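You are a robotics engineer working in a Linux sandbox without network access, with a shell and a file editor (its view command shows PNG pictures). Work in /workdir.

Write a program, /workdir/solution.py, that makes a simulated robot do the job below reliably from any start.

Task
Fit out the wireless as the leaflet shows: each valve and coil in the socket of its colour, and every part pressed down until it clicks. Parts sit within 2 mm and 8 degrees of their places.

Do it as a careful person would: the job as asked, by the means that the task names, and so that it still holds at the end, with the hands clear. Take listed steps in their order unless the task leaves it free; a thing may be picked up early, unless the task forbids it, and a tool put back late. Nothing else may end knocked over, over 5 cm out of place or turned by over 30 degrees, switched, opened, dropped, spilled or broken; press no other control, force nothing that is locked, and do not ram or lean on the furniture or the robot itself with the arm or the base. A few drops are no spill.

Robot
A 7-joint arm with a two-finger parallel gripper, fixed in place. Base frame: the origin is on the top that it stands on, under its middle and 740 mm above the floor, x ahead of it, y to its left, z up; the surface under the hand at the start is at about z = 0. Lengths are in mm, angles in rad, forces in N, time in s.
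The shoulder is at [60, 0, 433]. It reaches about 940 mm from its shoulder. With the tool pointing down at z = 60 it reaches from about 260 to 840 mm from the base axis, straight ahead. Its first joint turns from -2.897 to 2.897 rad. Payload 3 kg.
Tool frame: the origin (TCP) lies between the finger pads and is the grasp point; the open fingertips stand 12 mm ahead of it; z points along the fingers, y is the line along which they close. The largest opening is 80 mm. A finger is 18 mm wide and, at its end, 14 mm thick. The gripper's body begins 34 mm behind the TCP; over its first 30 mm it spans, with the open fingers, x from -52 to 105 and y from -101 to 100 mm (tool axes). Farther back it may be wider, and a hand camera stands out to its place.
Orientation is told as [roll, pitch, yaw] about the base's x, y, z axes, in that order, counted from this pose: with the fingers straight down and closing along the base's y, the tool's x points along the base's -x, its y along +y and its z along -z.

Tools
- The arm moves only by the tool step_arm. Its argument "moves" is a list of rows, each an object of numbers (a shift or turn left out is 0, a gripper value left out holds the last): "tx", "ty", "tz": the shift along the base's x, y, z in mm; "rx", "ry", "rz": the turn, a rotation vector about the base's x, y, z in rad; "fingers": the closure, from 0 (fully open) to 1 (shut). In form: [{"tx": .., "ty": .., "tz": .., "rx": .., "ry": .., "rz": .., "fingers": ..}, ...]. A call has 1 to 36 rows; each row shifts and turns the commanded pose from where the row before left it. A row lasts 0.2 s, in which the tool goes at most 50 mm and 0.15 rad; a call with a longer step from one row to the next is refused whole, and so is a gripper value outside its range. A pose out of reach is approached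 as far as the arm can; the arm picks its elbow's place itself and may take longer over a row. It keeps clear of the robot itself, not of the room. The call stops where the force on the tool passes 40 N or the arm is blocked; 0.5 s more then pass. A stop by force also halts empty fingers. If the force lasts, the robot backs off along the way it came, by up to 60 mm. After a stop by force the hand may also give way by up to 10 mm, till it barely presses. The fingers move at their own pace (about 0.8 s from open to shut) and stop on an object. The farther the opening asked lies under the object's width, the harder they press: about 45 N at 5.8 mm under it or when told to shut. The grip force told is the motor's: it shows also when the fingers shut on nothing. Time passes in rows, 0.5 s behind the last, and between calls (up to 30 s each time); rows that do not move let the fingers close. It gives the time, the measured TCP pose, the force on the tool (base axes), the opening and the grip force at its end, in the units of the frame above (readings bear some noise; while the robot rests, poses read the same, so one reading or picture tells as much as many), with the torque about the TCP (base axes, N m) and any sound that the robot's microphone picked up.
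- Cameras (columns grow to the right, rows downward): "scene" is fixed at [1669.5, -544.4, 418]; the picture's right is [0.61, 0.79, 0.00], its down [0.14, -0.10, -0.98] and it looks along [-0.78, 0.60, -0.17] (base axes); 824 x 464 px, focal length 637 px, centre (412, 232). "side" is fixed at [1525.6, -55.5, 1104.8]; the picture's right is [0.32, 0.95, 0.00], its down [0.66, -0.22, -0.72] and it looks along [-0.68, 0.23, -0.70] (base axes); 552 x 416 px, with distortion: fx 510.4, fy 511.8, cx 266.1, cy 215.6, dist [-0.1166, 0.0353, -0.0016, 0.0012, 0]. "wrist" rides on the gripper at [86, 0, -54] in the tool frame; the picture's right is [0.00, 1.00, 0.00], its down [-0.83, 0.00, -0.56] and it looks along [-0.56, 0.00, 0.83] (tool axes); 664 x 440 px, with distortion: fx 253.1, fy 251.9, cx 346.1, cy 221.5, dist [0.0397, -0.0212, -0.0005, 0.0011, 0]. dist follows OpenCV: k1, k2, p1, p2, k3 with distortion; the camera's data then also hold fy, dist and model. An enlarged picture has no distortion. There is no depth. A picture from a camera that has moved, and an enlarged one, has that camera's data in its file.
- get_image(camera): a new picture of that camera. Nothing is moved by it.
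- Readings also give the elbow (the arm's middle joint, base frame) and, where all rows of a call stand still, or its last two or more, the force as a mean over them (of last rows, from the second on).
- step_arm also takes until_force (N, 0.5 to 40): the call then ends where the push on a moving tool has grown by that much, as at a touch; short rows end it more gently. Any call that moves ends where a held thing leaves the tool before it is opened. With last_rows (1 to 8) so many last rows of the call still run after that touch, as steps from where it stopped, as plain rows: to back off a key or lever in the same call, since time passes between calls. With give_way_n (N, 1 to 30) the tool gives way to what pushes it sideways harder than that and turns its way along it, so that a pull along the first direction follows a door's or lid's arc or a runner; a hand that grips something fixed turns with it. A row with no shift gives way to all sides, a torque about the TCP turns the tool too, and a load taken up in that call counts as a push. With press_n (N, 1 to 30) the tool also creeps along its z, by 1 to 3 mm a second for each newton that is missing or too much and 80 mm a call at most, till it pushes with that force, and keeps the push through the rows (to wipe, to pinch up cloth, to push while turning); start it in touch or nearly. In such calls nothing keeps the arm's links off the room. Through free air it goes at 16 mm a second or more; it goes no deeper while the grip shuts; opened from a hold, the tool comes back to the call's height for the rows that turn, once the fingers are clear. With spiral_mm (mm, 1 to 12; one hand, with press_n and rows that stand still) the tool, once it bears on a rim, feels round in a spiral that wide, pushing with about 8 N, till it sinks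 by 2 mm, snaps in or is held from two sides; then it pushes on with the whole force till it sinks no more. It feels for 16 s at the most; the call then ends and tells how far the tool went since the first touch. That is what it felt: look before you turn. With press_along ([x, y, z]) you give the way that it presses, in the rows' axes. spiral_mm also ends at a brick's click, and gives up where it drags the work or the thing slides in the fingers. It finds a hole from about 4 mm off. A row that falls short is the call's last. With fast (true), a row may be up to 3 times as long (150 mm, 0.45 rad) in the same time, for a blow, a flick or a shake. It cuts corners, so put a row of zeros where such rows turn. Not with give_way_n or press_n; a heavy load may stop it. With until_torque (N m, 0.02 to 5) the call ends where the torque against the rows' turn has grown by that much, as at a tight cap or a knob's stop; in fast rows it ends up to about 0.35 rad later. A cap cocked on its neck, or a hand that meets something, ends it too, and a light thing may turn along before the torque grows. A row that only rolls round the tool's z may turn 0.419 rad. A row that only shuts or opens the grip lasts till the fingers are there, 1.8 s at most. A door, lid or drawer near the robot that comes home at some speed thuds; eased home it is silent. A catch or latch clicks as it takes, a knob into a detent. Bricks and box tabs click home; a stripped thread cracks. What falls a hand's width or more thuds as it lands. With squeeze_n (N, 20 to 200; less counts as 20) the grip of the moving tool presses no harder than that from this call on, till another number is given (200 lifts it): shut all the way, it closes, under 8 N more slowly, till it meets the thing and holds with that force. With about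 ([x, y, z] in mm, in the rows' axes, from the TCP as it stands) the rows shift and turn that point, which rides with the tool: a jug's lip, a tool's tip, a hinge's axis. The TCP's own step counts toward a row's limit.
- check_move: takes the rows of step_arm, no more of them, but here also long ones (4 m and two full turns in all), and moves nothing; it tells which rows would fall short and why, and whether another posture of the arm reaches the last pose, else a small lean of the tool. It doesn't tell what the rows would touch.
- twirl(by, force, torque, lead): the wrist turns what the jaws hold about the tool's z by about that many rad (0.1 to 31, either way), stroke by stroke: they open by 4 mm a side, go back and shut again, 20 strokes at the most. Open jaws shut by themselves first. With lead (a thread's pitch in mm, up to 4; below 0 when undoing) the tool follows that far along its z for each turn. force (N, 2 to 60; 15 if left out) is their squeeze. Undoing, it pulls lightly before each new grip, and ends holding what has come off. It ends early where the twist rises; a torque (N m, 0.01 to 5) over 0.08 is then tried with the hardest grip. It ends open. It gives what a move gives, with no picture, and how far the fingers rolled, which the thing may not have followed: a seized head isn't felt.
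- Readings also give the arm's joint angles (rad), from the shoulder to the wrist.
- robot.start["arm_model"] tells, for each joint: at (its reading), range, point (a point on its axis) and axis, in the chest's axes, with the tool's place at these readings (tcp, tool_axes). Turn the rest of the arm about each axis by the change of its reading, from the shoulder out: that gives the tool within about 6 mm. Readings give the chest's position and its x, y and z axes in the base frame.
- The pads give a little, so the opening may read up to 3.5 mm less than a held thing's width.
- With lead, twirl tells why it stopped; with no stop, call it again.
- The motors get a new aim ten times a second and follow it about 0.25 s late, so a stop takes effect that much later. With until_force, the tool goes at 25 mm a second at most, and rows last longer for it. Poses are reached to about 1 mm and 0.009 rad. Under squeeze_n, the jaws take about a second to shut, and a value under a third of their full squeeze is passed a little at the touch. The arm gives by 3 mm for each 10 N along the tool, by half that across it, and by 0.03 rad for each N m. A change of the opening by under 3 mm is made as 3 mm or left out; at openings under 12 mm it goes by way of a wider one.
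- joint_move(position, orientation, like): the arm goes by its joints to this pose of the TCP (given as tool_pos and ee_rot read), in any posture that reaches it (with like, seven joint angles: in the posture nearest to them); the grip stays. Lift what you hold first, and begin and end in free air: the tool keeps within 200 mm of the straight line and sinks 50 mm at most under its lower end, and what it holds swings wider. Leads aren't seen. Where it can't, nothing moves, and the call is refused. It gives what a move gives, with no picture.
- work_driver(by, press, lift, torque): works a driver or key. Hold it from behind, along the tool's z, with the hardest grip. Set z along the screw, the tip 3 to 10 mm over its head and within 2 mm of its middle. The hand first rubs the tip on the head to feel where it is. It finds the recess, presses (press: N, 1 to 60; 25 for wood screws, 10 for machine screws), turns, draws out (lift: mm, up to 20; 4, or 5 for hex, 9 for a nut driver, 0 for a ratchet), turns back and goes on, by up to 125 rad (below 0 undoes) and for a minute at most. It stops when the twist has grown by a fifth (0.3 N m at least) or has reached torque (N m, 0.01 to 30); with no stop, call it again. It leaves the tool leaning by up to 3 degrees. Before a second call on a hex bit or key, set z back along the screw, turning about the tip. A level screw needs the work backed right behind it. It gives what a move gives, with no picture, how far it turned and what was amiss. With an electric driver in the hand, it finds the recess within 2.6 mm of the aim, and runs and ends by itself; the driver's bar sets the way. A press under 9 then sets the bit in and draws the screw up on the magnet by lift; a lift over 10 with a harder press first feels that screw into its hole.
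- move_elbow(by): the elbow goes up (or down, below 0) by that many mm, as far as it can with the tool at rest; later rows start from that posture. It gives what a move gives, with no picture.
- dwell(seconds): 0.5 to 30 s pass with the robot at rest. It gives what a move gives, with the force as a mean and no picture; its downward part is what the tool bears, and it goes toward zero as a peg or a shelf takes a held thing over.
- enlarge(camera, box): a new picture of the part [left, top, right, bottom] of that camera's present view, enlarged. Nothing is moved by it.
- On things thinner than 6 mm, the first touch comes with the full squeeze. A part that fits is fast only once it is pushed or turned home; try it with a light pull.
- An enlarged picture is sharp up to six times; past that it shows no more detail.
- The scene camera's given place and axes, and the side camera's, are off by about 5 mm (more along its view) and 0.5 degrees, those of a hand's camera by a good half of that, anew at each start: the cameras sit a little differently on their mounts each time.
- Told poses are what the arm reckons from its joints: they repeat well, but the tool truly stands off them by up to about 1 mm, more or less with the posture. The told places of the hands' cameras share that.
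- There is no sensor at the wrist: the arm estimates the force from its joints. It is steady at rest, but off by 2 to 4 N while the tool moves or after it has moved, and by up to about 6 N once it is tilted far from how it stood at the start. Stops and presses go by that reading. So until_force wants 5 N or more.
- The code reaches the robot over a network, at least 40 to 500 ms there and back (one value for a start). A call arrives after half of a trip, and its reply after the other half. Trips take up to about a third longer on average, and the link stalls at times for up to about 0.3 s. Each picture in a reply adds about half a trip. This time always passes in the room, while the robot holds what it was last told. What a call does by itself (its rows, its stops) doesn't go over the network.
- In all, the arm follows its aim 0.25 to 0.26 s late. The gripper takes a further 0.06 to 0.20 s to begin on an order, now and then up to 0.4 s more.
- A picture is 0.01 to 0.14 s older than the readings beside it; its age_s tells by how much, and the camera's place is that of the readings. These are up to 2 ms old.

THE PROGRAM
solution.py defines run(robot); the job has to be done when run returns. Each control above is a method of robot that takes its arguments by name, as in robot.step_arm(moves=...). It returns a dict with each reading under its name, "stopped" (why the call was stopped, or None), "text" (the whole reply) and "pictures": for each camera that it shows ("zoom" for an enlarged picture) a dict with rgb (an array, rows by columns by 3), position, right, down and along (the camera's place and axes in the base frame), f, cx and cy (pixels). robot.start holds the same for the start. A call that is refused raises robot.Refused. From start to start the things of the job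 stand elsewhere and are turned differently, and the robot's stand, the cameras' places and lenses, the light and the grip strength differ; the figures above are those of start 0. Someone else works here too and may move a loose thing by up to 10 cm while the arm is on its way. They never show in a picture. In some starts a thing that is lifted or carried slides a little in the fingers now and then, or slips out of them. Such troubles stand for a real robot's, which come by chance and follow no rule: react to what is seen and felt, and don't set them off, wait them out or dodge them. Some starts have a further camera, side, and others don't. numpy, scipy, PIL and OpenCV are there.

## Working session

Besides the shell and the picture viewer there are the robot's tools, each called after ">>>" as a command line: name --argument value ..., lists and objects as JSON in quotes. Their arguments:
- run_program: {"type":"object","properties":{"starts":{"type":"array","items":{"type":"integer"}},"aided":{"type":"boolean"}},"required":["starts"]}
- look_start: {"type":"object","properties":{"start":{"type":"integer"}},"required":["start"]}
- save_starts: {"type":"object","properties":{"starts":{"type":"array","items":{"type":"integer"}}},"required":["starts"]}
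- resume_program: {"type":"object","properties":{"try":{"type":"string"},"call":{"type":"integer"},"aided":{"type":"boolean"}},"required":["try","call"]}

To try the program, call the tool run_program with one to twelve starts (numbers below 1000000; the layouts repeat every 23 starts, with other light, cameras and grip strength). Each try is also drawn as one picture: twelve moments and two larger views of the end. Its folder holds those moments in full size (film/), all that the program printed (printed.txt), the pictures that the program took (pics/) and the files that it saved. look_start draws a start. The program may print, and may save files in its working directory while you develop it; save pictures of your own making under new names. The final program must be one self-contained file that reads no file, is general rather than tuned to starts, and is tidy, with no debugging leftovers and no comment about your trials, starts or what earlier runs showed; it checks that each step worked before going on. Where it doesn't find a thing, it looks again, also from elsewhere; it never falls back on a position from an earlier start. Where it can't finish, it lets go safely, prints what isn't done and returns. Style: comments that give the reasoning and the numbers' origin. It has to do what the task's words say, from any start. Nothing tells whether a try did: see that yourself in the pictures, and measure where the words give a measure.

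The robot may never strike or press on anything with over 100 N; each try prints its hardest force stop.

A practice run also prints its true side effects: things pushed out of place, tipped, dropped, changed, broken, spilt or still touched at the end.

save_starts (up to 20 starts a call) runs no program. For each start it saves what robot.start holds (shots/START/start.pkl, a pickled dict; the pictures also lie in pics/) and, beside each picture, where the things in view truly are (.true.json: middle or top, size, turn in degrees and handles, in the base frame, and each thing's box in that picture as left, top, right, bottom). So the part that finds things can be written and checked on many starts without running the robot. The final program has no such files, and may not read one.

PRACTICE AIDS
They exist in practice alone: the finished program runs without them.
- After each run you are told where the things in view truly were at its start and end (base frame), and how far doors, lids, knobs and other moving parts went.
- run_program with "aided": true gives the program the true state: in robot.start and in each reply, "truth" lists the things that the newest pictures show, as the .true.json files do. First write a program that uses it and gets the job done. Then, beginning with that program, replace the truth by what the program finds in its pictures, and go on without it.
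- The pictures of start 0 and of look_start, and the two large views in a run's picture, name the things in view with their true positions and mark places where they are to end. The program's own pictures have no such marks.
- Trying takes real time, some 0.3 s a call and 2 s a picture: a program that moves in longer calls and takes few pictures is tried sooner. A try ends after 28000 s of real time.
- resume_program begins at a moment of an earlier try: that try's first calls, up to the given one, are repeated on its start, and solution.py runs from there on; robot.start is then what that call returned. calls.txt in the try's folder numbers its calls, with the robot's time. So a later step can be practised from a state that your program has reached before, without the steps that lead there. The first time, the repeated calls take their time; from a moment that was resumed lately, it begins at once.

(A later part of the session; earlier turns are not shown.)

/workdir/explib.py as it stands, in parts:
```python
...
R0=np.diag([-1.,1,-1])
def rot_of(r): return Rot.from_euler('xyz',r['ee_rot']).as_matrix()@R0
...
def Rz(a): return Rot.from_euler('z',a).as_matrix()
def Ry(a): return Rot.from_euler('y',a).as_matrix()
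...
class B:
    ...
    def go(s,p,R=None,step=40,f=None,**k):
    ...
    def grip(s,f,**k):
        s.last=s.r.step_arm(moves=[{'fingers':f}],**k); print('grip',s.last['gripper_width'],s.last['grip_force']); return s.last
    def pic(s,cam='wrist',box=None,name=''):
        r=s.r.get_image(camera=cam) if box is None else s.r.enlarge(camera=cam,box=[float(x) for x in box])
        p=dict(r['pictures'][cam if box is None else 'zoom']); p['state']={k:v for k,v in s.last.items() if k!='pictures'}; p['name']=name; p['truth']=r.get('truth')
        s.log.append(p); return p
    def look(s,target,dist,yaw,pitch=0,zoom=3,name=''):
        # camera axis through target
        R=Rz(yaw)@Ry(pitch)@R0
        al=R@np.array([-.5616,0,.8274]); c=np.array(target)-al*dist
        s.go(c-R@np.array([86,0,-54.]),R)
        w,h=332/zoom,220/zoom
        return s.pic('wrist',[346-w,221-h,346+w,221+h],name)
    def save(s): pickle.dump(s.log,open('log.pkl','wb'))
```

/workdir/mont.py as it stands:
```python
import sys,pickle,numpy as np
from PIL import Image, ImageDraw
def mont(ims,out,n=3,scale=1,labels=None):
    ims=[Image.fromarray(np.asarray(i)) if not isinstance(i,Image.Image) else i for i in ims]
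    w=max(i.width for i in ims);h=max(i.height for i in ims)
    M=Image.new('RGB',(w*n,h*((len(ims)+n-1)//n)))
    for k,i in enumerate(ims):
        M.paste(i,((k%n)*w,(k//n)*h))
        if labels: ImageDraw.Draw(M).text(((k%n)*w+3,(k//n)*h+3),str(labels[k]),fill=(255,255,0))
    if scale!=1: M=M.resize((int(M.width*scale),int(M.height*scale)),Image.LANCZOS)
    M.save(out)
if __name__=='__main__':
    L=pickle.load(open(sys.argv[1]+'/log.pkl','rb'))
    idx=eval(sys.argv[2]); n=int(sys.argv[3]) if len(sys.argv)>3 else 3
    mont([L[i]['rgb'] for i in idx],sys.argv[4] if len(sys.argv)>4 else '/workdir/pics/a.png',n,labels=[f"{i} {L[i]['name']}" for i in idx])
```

View /workdir/pics/a.png

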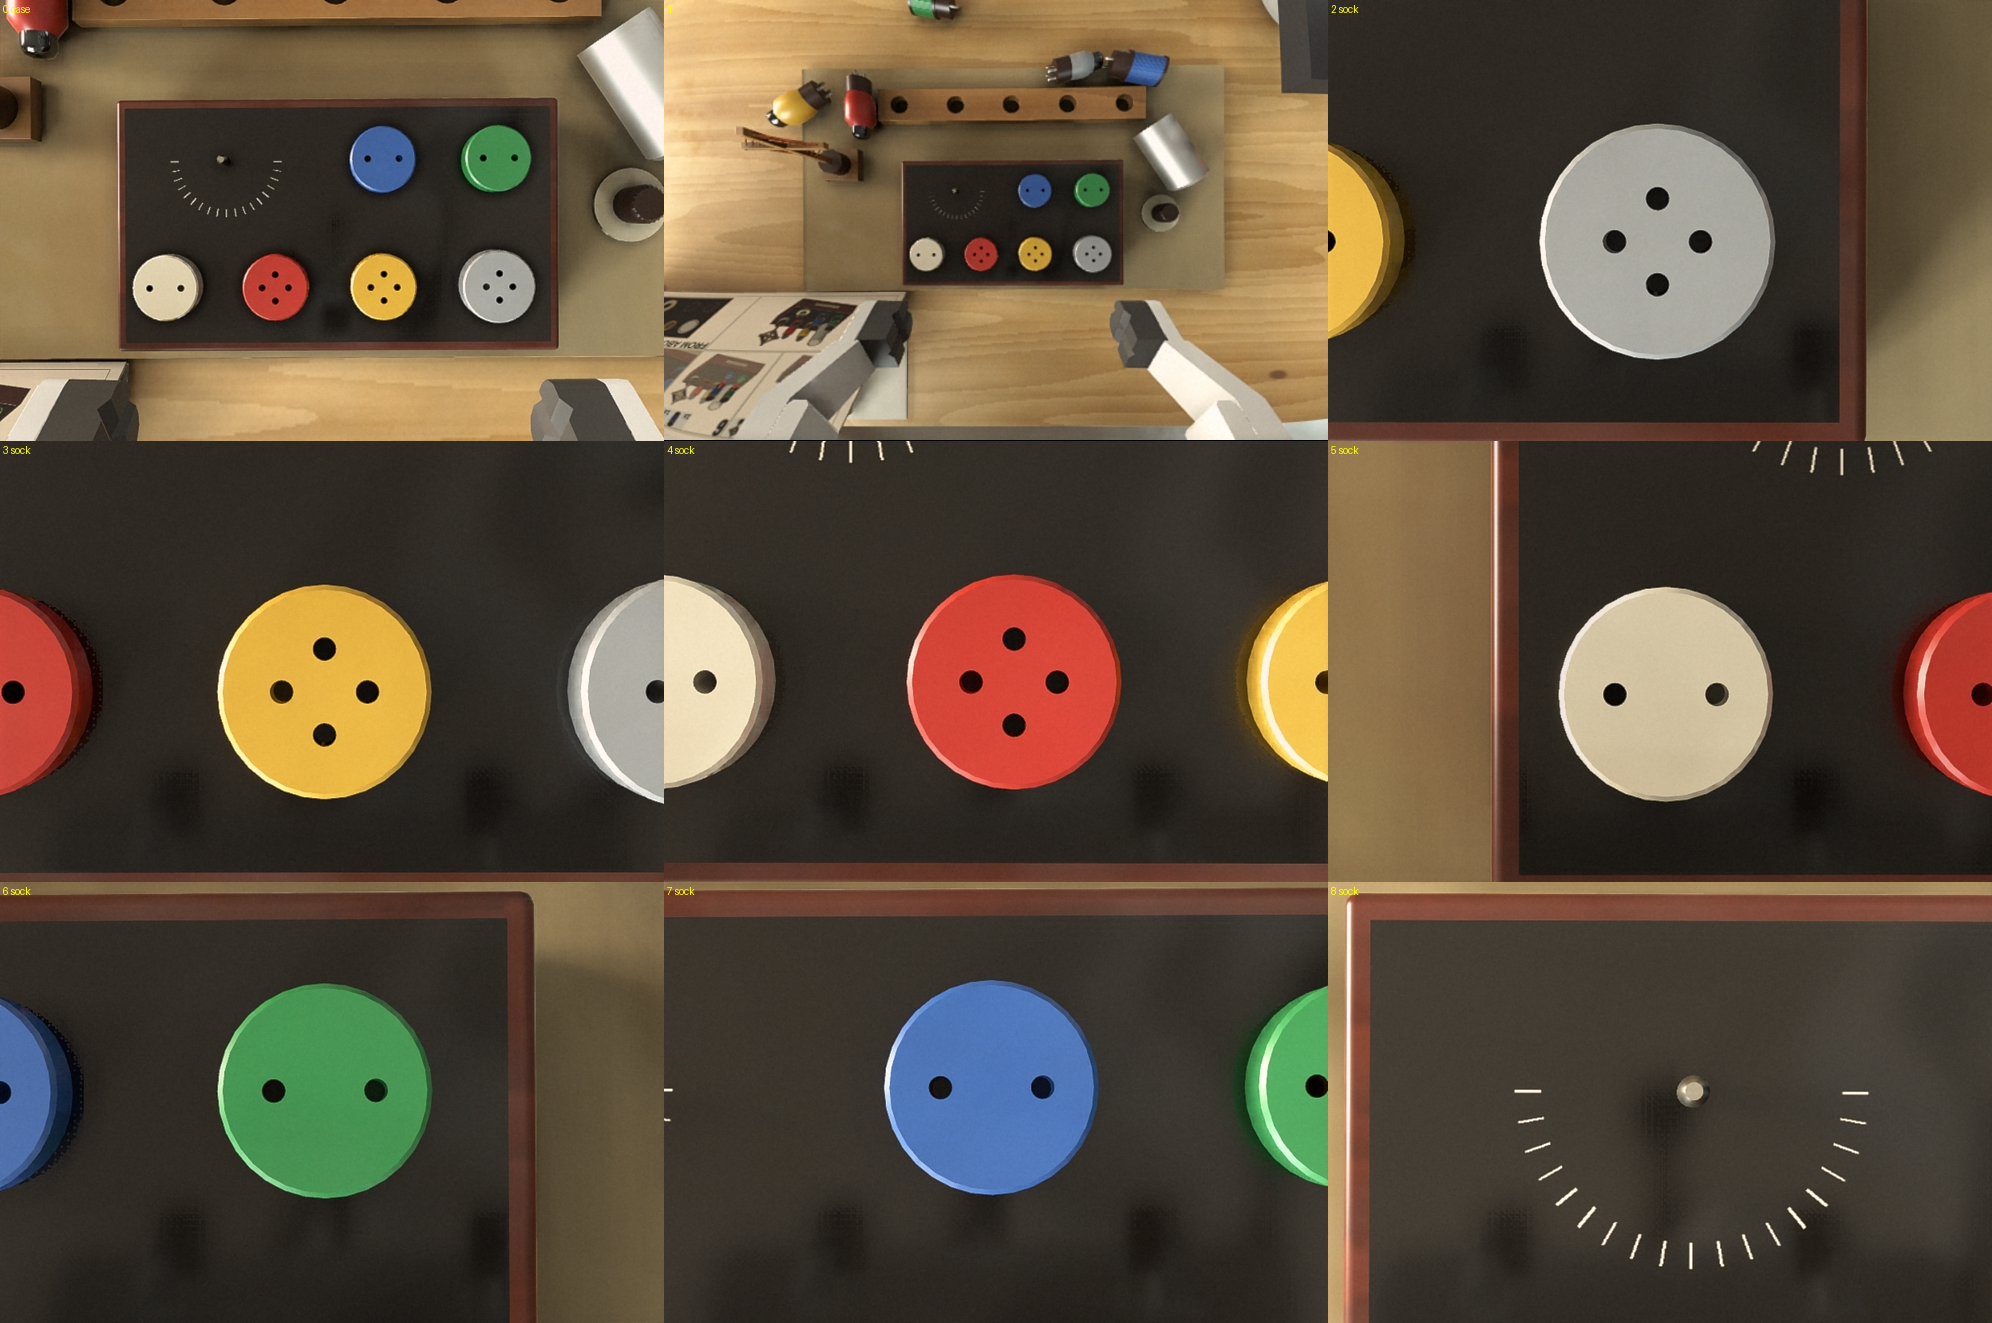

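View /workdir/pics/b.png

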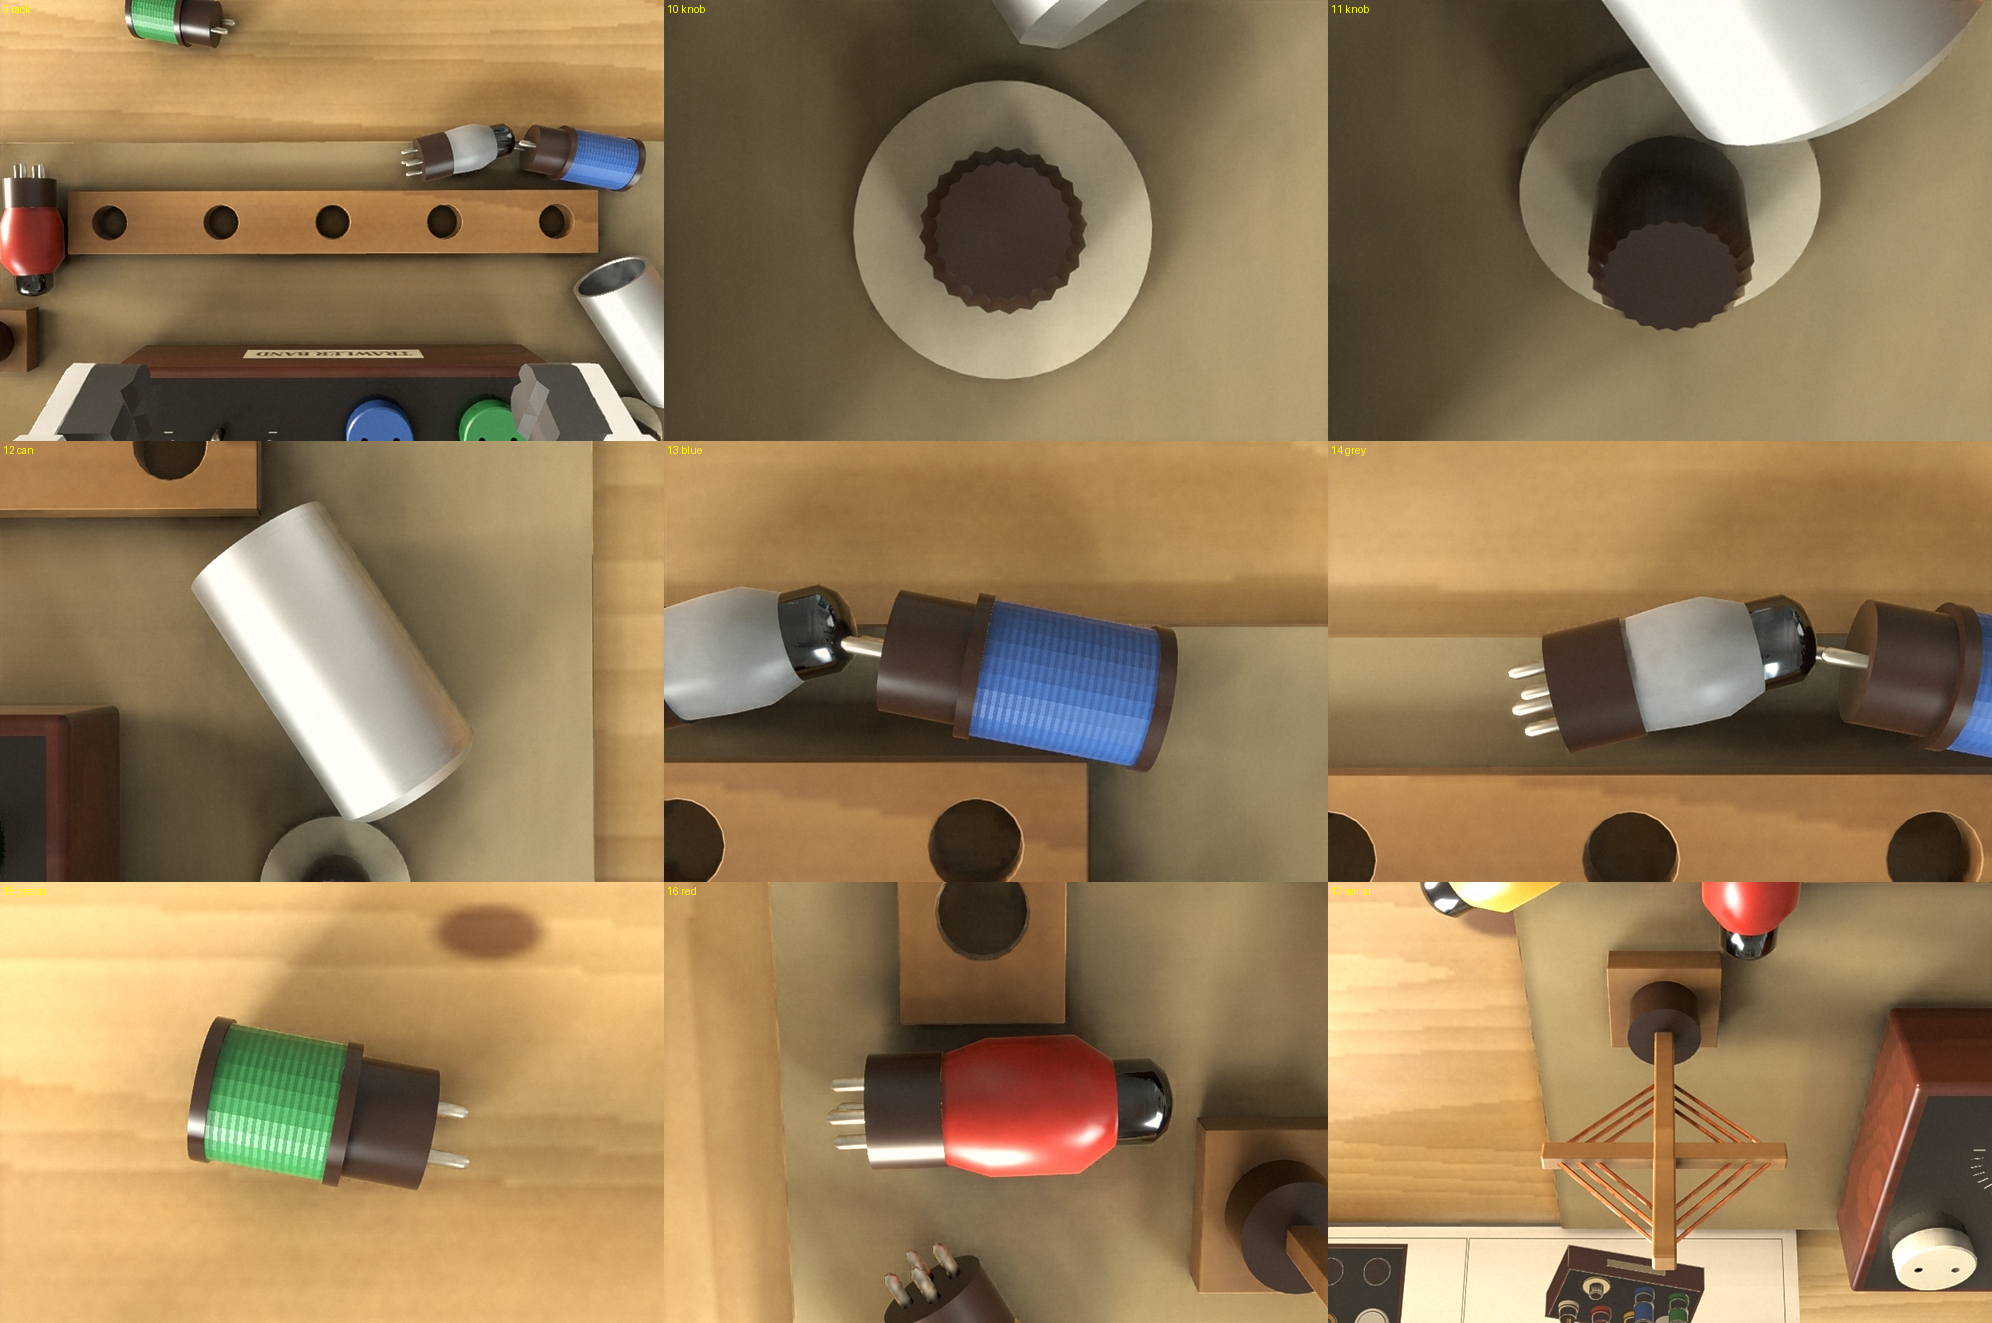

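```bash
cd /workdir; cat > meas1.py <<'E'
import pickle,numpy as np,cv2
from scipy.optimize import least_squares
from scipy.spatial.transform import Rotation as Rot
from explib import *
L=pickle.load(open('runs/004_start0/log.pkl','rb'))
print(L[0]['truth'])
for p in L[:18:3]:
    R=rot_of(p['state']); t=np.array(p['state']['tool_pos'])
    C=np.array([p['right'],p['down'],p['along']]).T
    print(np.round(R.T@(p['position']-t),2),np.round(R.T@C,4).tolist(),p['f'],p['cx'],p['cy'],p.get('fy'))
socks={'grey':(375,415,4),'gold':(447,415,4),'red':(517,415,4),'white':(587,415,2),'green':(375,335,2),'blue':(447,335,2)}
def proj(p,X,x=np.zeros(6)):
    C=np.array([p['right'],p['down'],p['along']])
    q=(np.atleast_2d(X)-p['position'])@C.T
    q=Rot.from_rotvec(x[3:6]).apply(q-x[:3])
    return q[:,:2]/q[:,2:]*p['f']+[p['cx'],p['cy']]
def back(p,uv,z):
    C=np.array([p['right'],p['down'],p['along']])
    d=np.array([(uv[0]-p['cx'])/p['f'],(uv[1]-p['cy'])/p['f'],1])@C
    return p['position']+d*(z-p['position'][2])/d[2]
for i in [0,2,3,4,5,6,7]:
    p=L[i]; g=p['rgb'].max(2)
    n,lab,st,c=cv2.connectedComponentsWithStats((g<110).astype(np.uint8))
    for k in range(1,n):
        r=np.sqrt(st[k,4]/np.pi)*np.linalg.norm(p['position']-back(p,c[k],72))/p['f']
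        if 1.6<r<2.8 and abs(st[k,2]-st[k,3])<3: print(i,np.round(back(p,c[k],72),2),round(r,2))
E
python3 meas1.py
```

```text
[{'name': 'grey radio valve', 'centre': [391.0, 155.0, 26.0], 'size': [32.0, 32.0, 79.0], 'yaw': 103.0, 'tilt': 90, 'foot_top_z': [7.0, 45.0]}, {'name': 'gold radio valve', 'centre': [776.0, 208.0, 29.0], 'size': [38.0, 38.0, 93.0], 'yaw': 114.0, 'tilt': 91, 'foot_top_z': [6.0, 52.0]}, {'name': 'red radio valve', 'centre': [692.0, 210.0, 29.0], 'size': [38.0, 38.0, 93.0], 'yaw': -178.0, 'tilt': 90, 'foot_top_z': [8.0, 50.0]}, {'name': 'green tuning coil', 'centre': [587.0, 58.0, 19.0], 'size': [38.0, 38.0, 69.0], 'yaw': 79.0, 'tilt': 90, 'foot_top_z': [-8.0, 46.0]}, {'name': 'blue tuning coil', 'centre': [313.0, 158.0, 29.0], 'size': [38.0, 38.0, 81.0], 'yaw': 79.0, 'tilt': 90, 'foot_top_z': [9.0, 49.0]}, {'name': 'frame aerial', 'centre': [725.0, 290.0, 86.0], 'size': [90.0, 32.0, 146.0], 'yaw': 0.0, 'tilt': 0, 'foot_top_z': [13.0, 159.0]}, {'name': 'screening can', 'centre': [263.0, 282.0, 36.0], 'size': [51.0, 51.0, 93.0], 'yaw': 33.0, 'tilt': 90, 'foot_top_z': [4.0, 68.0]}, {'name': 'tuning knob', 'centre': [264.0, 362.0, 24.0], 'size': [54.0, 54.0, 27.0], 'yaw': -116.0, 'tilt': 0, 'foot_top_z': [10.0, 37.0]}, {'name': 'wireless case', 'centre': [480.0, 375.0, 46.0], 'size': [280.0, 160.0, 72.0], 'yaw': 0.0, 'tilt': 0, 'foot_top_z': [10.0, 82.0]}, {'name': 'beige work board', 'centre': [480.0, 310.0, 12.0], 'size': [620.0, 330.0, 24.0], 'yaw': 0.0, 'tilt': 0, 'foot_top_z': [0.0, 24.0]}]
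[ 86.08  -0.63 -54.37] [[0.0021, -0.8268, -0.5625], [1.0, 0.002, 0.0009], [0.0004, -0.5625, 0.8268]] 507.8 332.8 221.0 None
[ 86.3   -0.33 -54.03] [[0.0004, -0.8267, -0.5627], [1.0, 0.0011, -0.001], [0.0015, -0.5627, 0.8267]] 1011.0 332.8 222.0 None
[ 86.44  -0.16 -53.69] [[-0.0004, -0.827, -0.5621], [1.0, -0.0017, 0.0019], [-0.0025, -0.5622, 0.8271]] 1011.0 332.8 222.0 None
[ 86.84  -0.28 -54.  ] [[0.0002, -0.8255, -0.5643], [1.0, 0.0002, 0.0002], [-0.0001, -0.5643, 0.8255]] 457.8 332.9 220.9 None
[ 86.5   -0.3  -54.16] [[0.0002, -0.8262, -0.5633], [1.0, 0.0005, -0.0003], [0.0005, -0.5633, 0.8262]] 759.8 332.6 221.5 None
[ 86.22  -0.28 -54.04] [[-0.0004, -0.8265, -0.563], [1.0, 0.0008, -0.002], [0.0021, -0.563, 0.8265]] 759.8 332.6 221.5 None
0 [460.12 335.94  72.  ] 2.26
0 [440.49 335.9   72.  ] 2.24
0 [387.61 335.91  72.  ] 2.46
0 [368.11 335.82  72.  ] 2.5
0 [518.31 408.48  72.  ] 2.09
0 [450.09 408.25  72.  ] 2.02
0 [377.74 408.2   72.  ] 2.27
0 [386.   416.58  72.  ] 2.26
0 [369.47 416.53  72.  ] 2.3
0 [597.24 416.77  72.  ] 2.21
0 [577.72 416.67  72.  ] 2.08
0 [526.61 416.75  72.  ] 2.07
0 [510.09 416.7   72.  ] 2.06
0 [458.32 416.65  72.  ] 1.99
0 [441.91 416.58  72.  ] 1.94
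0 [450.15 424.88  72.  ] 1.97
0 [377.71 424.96  72.  ] 2.35
0 [518.27 425.01  72.  ] 2.01
2 [381.03 406.46  72.  ] 2.3
2 [389.44 414.91  72.  ] 2.29
2 [372.58 414.88  72.  ] 2.29
2 [381.01 423.33  72.  ] 2.3
3 [451.07 406.67  72.  ] 2.24
3 [442.63 415.11  72.  ] 2.24
3 [512.14 415.17  72.  ] 2.37
3 [459.47 415.11  72.  ] 2.23
3 [451.05 423.54  72.  ] 2.25
4 [516.81 406.69  72.  ] 2.24
4 [577.35 415.2   72.  ] 2.28
4 [525.22 415.12  72.  ] 2.21
4 [508.37 415.12  72.  ] 2.24
4 [516.82 423.57  72.  ] 2.23
5 [593.97 415.38  72.  ] 2.26
5 [573.96 415.35  72.  ] 2.23
5 [521.88 415.28  72.  ] 2.3
6 [391.2 336.6  72. ] 2.34
6 [371.22 336.56  72.  ] 2.32
7 [387.28 336.72  72.  ] 2.4
7 [461.14 336.83  72.  ] 2.29
7 [441.13 336.81  72.  ] 2.26
```

```bash
cd /workdir; cat >> meas1.py <<'E'
print('----')
names=list(socks); S0=np.array([(378,415),(450,415),(518,415),(586,415),(378,337),(450,337)],float)
offs={4:[(1,0),(0,1),(-1,0),(0,-1)],2:[(1,0),(-1,0)]}
obs=[]
for i in [0,2,3,4,5,6,7]:
    p=L[i]; g=p['rgb'].max(2)
    n,lab,st,c=cv2.connectedComponentsWithStats((g<110).astype(np.uint8))
    for k in range(1,n):
        X=back(p,c[k],72)
        r=np.sqrt(st[k,4]/np.pi)*np.linalg.norm(p['position']-X)/p['f']
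        if 1.6<r<2.8 and abs(st[k,2]-st[k,3])<3:
            j=np.argmin(np.linalg.norm(S0-X[:2],axis=1)); o=offs[socks[names[j]][2]]
            o=o[np.argmax([np.dot(a,X[:2]-S0[j]) for a in o])]
            obs.append((i,j,o,c[k]))
def res(x):
    S=x[6:18].reshape(6,2); out=[]
    for i,j,o,uv in obs:
        r=x[19] if socks[names[j]][2]==4 else x[20]
        out+=list((proj(L[i],[*(S[j]+r*np.array(o)),x[18]],x[:6])[0]-uv))
    out+=list(x[:3]/3*.3)+list(x[3:6]/.005*.3)
    return np.array(out)
x0=np.r_[np.zeros(6),S0.ravel(),72,8,9.5]
s=least_squares(res,x0)
print(np.round(s.x,3), np.round(s.fun,1))
E
python3 meas1.py | sed -n '/----/,$p'
```

```text
----
[-8.33000e-01 -8.70000e-01  2.60100e+00 -3.00000e-03 -0.00000e+00
  1.00000e-03  3.81748e+02  4.13175e+02  4.51736e+02  4.13341e+02
  5.17733e+02  4.13420e+02  5.84751e+02  4.13543e+02  3.81805e+02
  3.35264e+02  4.51867e+02  3.35434e+02  7.93970e+01  8.01200e+00
  9.49200e+00] [ 0.2  0.3  0.2  0.4 -0.1  0.2  0.   0.4  0.1 -0.2  0.   0.1 -0.1 -0.
 -0.1 -0.2 -0.1 -0.1 -0.1 -0.1  0.1  0.1  0.1 -0.2  0.2 -0.1 -0.1 -0.1
  0.2  0.   0.1 -0.  -0.1 -0.3  0.  -0.2  0.2  0.  -0.  -0.1  0.1  0.2
 -0.   0.1  0.1 -0.   0.   0.   0.  -0.1 -0.1 -0.1 -0.1  0.  -0.1  0.1
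 -0.4  0.2 -0.3  0.1 -0.1  0.2 -0.1  0.1  0.3 -0.2  0.2  0.   0.5 -0.1
  0.2 -0.1  0.3  0.2 -0.4 -0.3 -0.  -0.2 -0.1 -0.  -0.1 -0.1  0.3 -0.2
 -0.   0. ]
```

```bash
cd /workdir; cat > e2.py <<'E'
def zoom_at(b,cam,X,size,name=''):
    p=b.r.start['pictures'][cam]
    q=np.array([p['right'],p['down'],p['along']])@(np.array(X)-p['position'])
    u,v=q[:2]/q[2]*p['f']+[p['cx'],p['cy']]; h=size/2/q[2]*p['f']
    return b.pic(cam,[u-h,v-h,u+h,v+h],name)
def run(robot):
    b=B(robot)
    S=robot.start['pictures']['scene']['position']
    P=np.array([600,-150,250.])
    az=np.arctan2(S[1]-P[1],S[0]-P[0])
    for k,yaw in enumerate((0,90,-90,-45)):
        b.go(P,Rz(az+yaw*D)@R0)
        zoom_at(b,'scene',P+[0,0,110],300,'hand%d'%yaw)
        if k<2: zoom_at(b,'scene',P+[0,0,20],110,'fing')
    b.go(P,Rz(az)@R0)
    b.go([600,-150,400],Rz(az)@Ry(-90*D)@R0)
    zoom_at(b,'scene',b.p,260,'front')
    b.grip(1); zoom_at(b,'scene',b.p,100,'front'); b.pic('wrist',[240,250,450,400],'shut')
    b.go(P,Rz(az)@R0)
    zoom_at(b,'scene',P+[0,0,20],110,'fing')
    b.grip(0.5); b.pic('wrist',[240,250,450,400],'half')
    b.grip(0)
    # commanded or measured?
    b.go([500,0,300],R0)
    for i in range(4):
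        r=robot.step_arm(moves=[{'tx':0.0}]); print('zero',r['tool_pos'],r['ee_rot'],r['time_s'])
    for i in range(4):
        r=robot.step_arm(moves=[{'tx':0.3}]); print('0.3',r['tool_pos'],r['ee_rot'],r['time_s'])
    r=robot.dwell(seconds=1); print('dwell',r['tool_pos'],r['ee_rot'],r['time_s'])
    for pos,ori in (([500,0,300],[0,0,0]),([400,250,250],[0,.3,1.5]),([400,250,250],[0,.3,-1.0]),([401,250,250],[0,.3,-1.0])):
        r=robot.joint_move(position=pos,orientation=ori); print('jm',r['text'])
        r=robot.dwell(seconds=0.5); print('dwell',r['tool_pos'],r['ee_rot'],r['time_s'])
    print(robot.check_move(moves=[{'tx':800}])['text'])
    b.last=r
    for yaw,pitch in ((90,0),(45,10),(0,0),(-45,20),(-90,0),(-90,34),(0,50),(135,20),(90,55)):
        b.go([b.p[0],b.p[1],330]) if b.p[2]<300 else None
        b.look([480,375,70],330,yaw*D,pitch*D,1.8,'case')
    b.save()
E
cat explib.py e2.py > solution.py
```

```text
(no output)
```

>>> run_program --starts '[0]'

```text
start 0: the program ran to its end; ended at 84 s after 63 calls; force stops 0; side effects: none; picture: runs/005_start0/film.png
truly, at the start (base frame, mm): grey radio valve middle [391.0, 155.0, 26.0], turned 103.0 degrees; gold radio valve middle [776.0, 208.0, 29.0], turned 114.0 degrees; red radio valve middle [692.0, 210.0, 29.0], turned -178.0 degrees; green tuning coil middle [587.0, 58.0, 19.0], turned 79.0 degrees; blue tuning coil middle [313.0, 158.0, 29.0], turned 79.0 degrees; frame aerial middle [725.0, 290.0, 86.0], turned 0.0 degrees; screening can middle [263.0, 282.0, 36.0], turned 33.0 degrees; tuning knob middle [264.0, 362.0, 24.0], turned -116.0 degrees; beige work board middle [480.0, 310.0, 12.0], turned 0.0 degrees
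truly, at the end (base frame, mm): grey radio valve middle [391.0, 155.0, 26.0], turned 103.0 degrees; gold radio valve middle [776.0, 208.0, 29.0], turned 114.0 degrees; red radio valve middle [692.0, 210.0, 29.0], turned -178.0 degrees; green tuning coil middle [587.0, 58.0, 19.0], turned 79.0 degrees; blue tuning coil middle [313.0, 158.0, 29.0], turned 79.0 degrees; frame aerial middle [725.0, 290.0, 86.0], turned 0.0 degrees; screening can middle [263.0, 282.0, 36.0], turned 33.0 degrees; tuning knob middle [264.0, 362.0, 24.0], turned -116.0 degrees; wireless case middle [480.0, 375.0, 46.0], turned 0.0 degrees; beige work board middle [480.0, 310.0, 12.0], turned 0.0 degrees; wireless leaflet middle [850.0, 575.0, 133.0], turned 0.0 degrees
0.004, 0.302, -1.0] 46.6
jm time_s: 47.5
tool_pos: [400.8, 249.6, 250.0]
ee_rot: [0.004, 0.302, -1.0]
wrist_force: [-1.3, 0.7, 0.9]
torque: [-0.12, -0.16, 0.04]
gripper_width: 79.9
grip_force: 0.1
joint angles: [0.497, -0.012, 0.082, 2.628, 0.562, 0.593, 1.1]
elbow: [126.1, 42.9, 750.1]
chest position: [-0.1, -0.1, 433.0]
chest axes: [[1.0, 0.0, 0.0], [0.0, 1.0, 0.0], [0.0, 0.0, 1.0]]
dwell [400.8, 249.6, 250.0] [0.004, 0.302, -1.0] 48.7
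would fall short: row 1 (row 1: the arm is stretched; short by 393.0 mm and 0.0 rad; no clear posture reaches the last pose from here)
go [400.8 249.6 330. ] -> [401.4, 250.4, 330.5] [0.004, 0.302, -1.0] None [ 0.55 -0.21  0.    2.6   0.43  0.8   1.24] [-1.0, -1.1, -0.6]
go [480.  275.7 289. ] -> [479.2, 276.6, 287.8] [0.0, 0.001, 1.572] None [ 0.55  0.08  0.03  2.38 -0.01  0.68 -0.98] [-1.2, -1.3, 0.7]
go [479.2 276.6 330. ] -> [479.4, 276.2, 329.8] [-0.003, -0.003, 1.569] None [ 0.55  0.    0.03  2.35  0.    0.78 -0.99] [0.0, -0.3, 0.3]
go [437.7 332.7 303. ] -> [437.2, 333.2, 303.3] [-0.001, 0.178, 0.784] None [ 0.64  0.13  0.09  2.22 -0.03  0.96 -0.04] [-0.2, -1.6, 0.8]
go [380.7 375.  289. ] -> [380.6, 374.9, 289.8] [0.002, 0.002, 0.0] None [ 0.73  0.06  0.13  2.41 -0.01  0.68  0.87] [0.5, -1.3, -0.4]
go [380.6 374.9 330. ] -> [380.5, 374.8, 330.0] [0.002, 0.001, 0.004] None [ 0.73 -0.02  0.13  2.38  0.01  0.78  0.85] [-0.8, -2.2, 0.3]
go [467.  388.  309.8] -> [467.7, 388.4, 308.9] [-0.007, 0.344, -0.789] None [ 0.69  0.23 -0.01  2.11  0.45  0.9   1.17] [-1.5, -0.4, 0.5]
go [480.  474.3 289. ] -> [480.0, 474.6, 290.7] [0.004, 0.002, -1.573] None [ 1.61  0.6  -0.86  1.85  0.55  0.94  2.07] [-0.9, -0.3, 0.8]
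go [480.  474.6 330. ] -> [480.2, 474.5, 329.3] [0.003, 0.001, -1.569] None [ 1.69  0.57 -0.96  1.83  0.55  1.03  2.07] [-1.2, -1.1, 0.0]
go [480.  334.9 307.1] -> [479.6, 334.7, 306.4] [0.002, 0.601, -1.569] None [ 1.47  0.13 -0.86  2.38  1.16  0.63  1.24] [-0.1, -0.6, -1.0]
go [583.9 375.  286.9] -> [583.8, 375.0, 287.9] [-0.007, 0.864, -0.007] None [ 0.66  1.18 -0.49  0.65  0.8   2.18  0.44] [-0.8, -0.4, 1.3]
go [583.8 375.  330. ] -> [584.0, 374.6, 329.6] [-0.007, 0.864, -0.01] None [ 0.62  1.18 -0.46  0.55  0.8   2.26  0.51] [0.2, -0.5, 0.4]
go [493.  362.  309.8] -> [492.2, 362.3, 310.6] [0.004, 0.351, 2.363] None [ 0.21  0.26  0.59  2.12 -0.64  0.92 -1.16] [-0.4, 0.6, 1.7]
go [480.  497.5 277. ] -> [481.2, 491.7, 277.5] [0.002, 0.945, 1.595] None [ 0.94  1.23  0.29  0.58 -0.76  2.18 -0.6 ] [-0.8, -1.3, 1.8]
```

```bash
cd /workdir; grep -v -E "^(chest|torque|wrist_f|grip|elbow)" runs/005_start0/printed.txt | head -52; python3 mont.py runs/005_start0 "[0,2,4,5,6,7,1,3,9]"; python3 mont.py runs/005_start0 "[8,10,11,13,15,17]" 3 pics/b.png
```

```text
go [ 600. -150.  250.] -> [600.1, -151.1, 250.4] [0.0, 0.0, -0.353] None [-0.05  0.31 -0.22  2.18  0.11  0.66  0.01] [-1.2, -0.5, 1.4]
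go [ 600. -150.  250.] -> [600.1, -149.5, 250.3] [-0.002, 0.004, 1.218] None [-0.28  0.3   0.01  2.18 -0.01  0.66 -1.48] [-1.1, -0.7, 0.0]
go [ 600. -150.  250.] -> [600.2, -149.7, 250.5] [0.003, -0.007, -2.117] None [-1.55  1.51  1.6   2.07 -1.51  1.57 -3.64] [-1.3, -0.9, 1.2]
go [ 600. -150.  250.] -> [600.2, -149.8, 250.5] [0.002, -0.007, -2.115] None [-1.54  1.51  1.6   2.07 -1.51  1.57 -3.64] [-1.6, -1.0, 1.0]
go [ 600. -150.  250.] -> [600.2, -149.8, 250.5] [0.002, -0.007, -2.115] None [-1.54  1.51  1.6   2.07 -1.51  1.57 -3.64] [-1.5, -0.9, 1.2]
go [ 600 -150  400] -> [599.2, -148.8, 251.4] [0.01, -0.016, -2.106] None [-1.54  1.56  1.62  2.08 -1.56  1.62 -3.64] [-2.0, -0.5, -0.1]
go [ 600. -150.  250.] -> [599.2, -148.9, 251.4] [0.01, -0.017, -2.106] None [-1.54  1.56  1.62  2.08 -1.56  1.62 -3.64] [-1.9, -0.3, 0.0]
go [500   0 300] -> [599.2, -148.8, 251.3] [0.01, -0.017, -2.106] None [-1.54  1.56  1.62  2.08 -1.56  1.62 -3.64] [-1.9, -0.3, 0.1]
zero [599.2, -148.9, 251.3] [0.01, -0.017, -2.106] 23.8
zero [599.2, -148.8, 251.3] [0.01, -0.017, -2.106] 24.7
zero [599.2, -148.9, 251.3] [0.01, -0.017, -2.106] 25.6
zero [599.2, -148.8, 251.3] [0.01, -0.017, -2.106] 26.5
0.3 [600.0, -149.4, 251.2] [0.01, -0.017, -2.106] 27.4
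0.3 [599.9, -149.6, 251.0] [0.01, -0.017, -2.106] 28.3
0.3 [599.9, -149.5, 251.2] [0.01, -0.016, -2.106] 29.2
0.3 [600.6, -148.6, 251.2] [0.01, -0.017, -2.106] 30.1
dwell [600.5, -148.8, 251.2] [0.01, -0.017, -2.106] 31.8
jm time_s: 36.8
tool_pos: [500.2, -0.3, 300.0]
ee_rot: [-0.002, -0.004, 0.0]
joint angles: [-1.393, -0.599, 1.419, 2.524, 0.792, 0.894, -0.569]
dwell [500.2, -0.2, 300.0] [-0.002, -0.004, 0.002] 38.0
jm time_s: 40.4
tool_pos: [400.4, 249.7, 249.8]
ee_rot: [0.0, 0.298, 1.501]
joint angles: [-0.944, -0.545, 1.7, 2.492, 0.443, 0.855, -1.127]
dwell [400.4, 249.6, 249.8] [0.0, 0.298, 1.501] 41.5
jm time_s: 45.4
tool_pos: [400.6, 249.8, 249.6]
ee_rot: [0.003, 0.302, -1.004]
joint angles: [0.497, -0.012, 0.082, 2.628, 0.564, 0.593, 1.101]
dwell [400.8, 249.6, 250.1] [0.004, 0.302, -1.0] 46.6
jm time_s: 47.5
tool_pos: [400.8, 249.6, 250.0]
ee_rot: [0.004, 0.302, -1.0]
joint angles: [0.497, -0.012, 0.082, 2.628, 0.562, 0.593, 1.1]
dwell [400.8, 249.6, 250.0] [0.004, 0.302, -1.0] 48.7
would fall short: row 1 (row 1: the arm is stretched; short by 393.0 mm and 0.0 rad; no clear posture reaches the last pose from here)
go [400.8 249.6 330. ] -> [401.4, 250.4, 330.5] [0.004, 0.302, -1.0] None [ 0.55 -0.21  0.    2.6   0.43  0.8   1.24] [-1.0, -1.1, -0.6]
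go [480.  275.7 289. ] -> [479.2, 276.6, 287.8] [0.0, 0.001, 1.572] None [ 0.55  0.08  0.03  2.38 -0.01  0.68 -0.98] [-1.2, -1.3, 0.7]
go [479.2 276.6 330. ] -> [479.4, 276.2, 329.8] [-0.003, -0.003, 1.569] None [ 0.55  0.    0.03  2.35  0.    0.78 -0.99] [0.0, -0.3, 0.3]
go [437.7 332.7 303. ] -> [437.2, 333.2, 303.3] [-0.001, 0.178, 0.784] None [ 0.64  0.13  0.09  2.22 -0.03  0.96 -0.04] [-0.2, -1.6, 0.8]
go [380.7 375.  289. ] -> [380.6, 374.9, 289.8] [0.002, 0.002, 0.0] None [ 0.73  0.06  0.13  2.41 -0.01  0.68  0.87] [0.5, -1.3, -0.4]
go [380.6 374.9 330. ] -> [380.5, 374.8, 330.0] [0.002, 0.001, 0.004] None [ 0.73 -0.02  0.13  2.38  0.01  0.78  0.85] [-0.8, -2.2, 0.3]
go [467.  388.  309.8] -> [467.7, 388.4, 308.9] [-0.007, 0.344, -0.789] None [ 0.69  0.23 -0.01  2.11  0.45  0.9   1.17] [-1.5, -0.4, 0.5]
go [480.  474.3 289. ] -> [480.0, 474.6, 290.7] [0.004, 0.002, -1.573] None [ 1.61  0.6  -0.86  1.85  0.55  0.94  2.07] [-0.9, -0.3, 0.8]
go [480.  474.6 330. ] -> [480.2, 474.5, 329.3] [0.003, 0.001, -1.569] None [ 1.69  0.57 -0.96  1.83  0.55  1.03  2.07] [-1.2, -1.1, 0.0]
go [480.  334.9 307.1] -> [479.6, 334.7, 306.4] [0.002, 0.601, -1.569] None [ 1.47  0.13 -0.86  2.38  1.16  0.63  1.24] [-0.1, -0.6, -1.0]
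go [583.9 375.  286.9] -> [583.8, 375.0, 287.9] [-0.007, 0.864, -0.007] None [ 0.66  1.18 -0.49  0.65  0.8   2.18  0.44] [-0.8, -0.4, 1.3]
go [583.8 375.  330. ] -> [584.0, 374.6, 329.6] [-0.007, 0.864, -0.01] None [ 0.62  1.18 -0.46  0.55  0.8   2.26  0.51] [0.2, -0.5, 0.4]
go [493.  362.  309.8] -> [492.2, 362.3, 310.6] [0.004, 0.351, 2.363] None [ 0.21  0.26  0.59  2.12 -0.64  0.92 -1.16] [-0.4, 0.6, 1.7]
go [480.  497.5 277. ] -> [481.2, 491.7, 277.5] [0.002, 0.945, 1.595] None [ 0.94  1.23  0.29  0.58 -0.76  2.18 -0.6 ] [-0.8, -1.3, 1.8]
```

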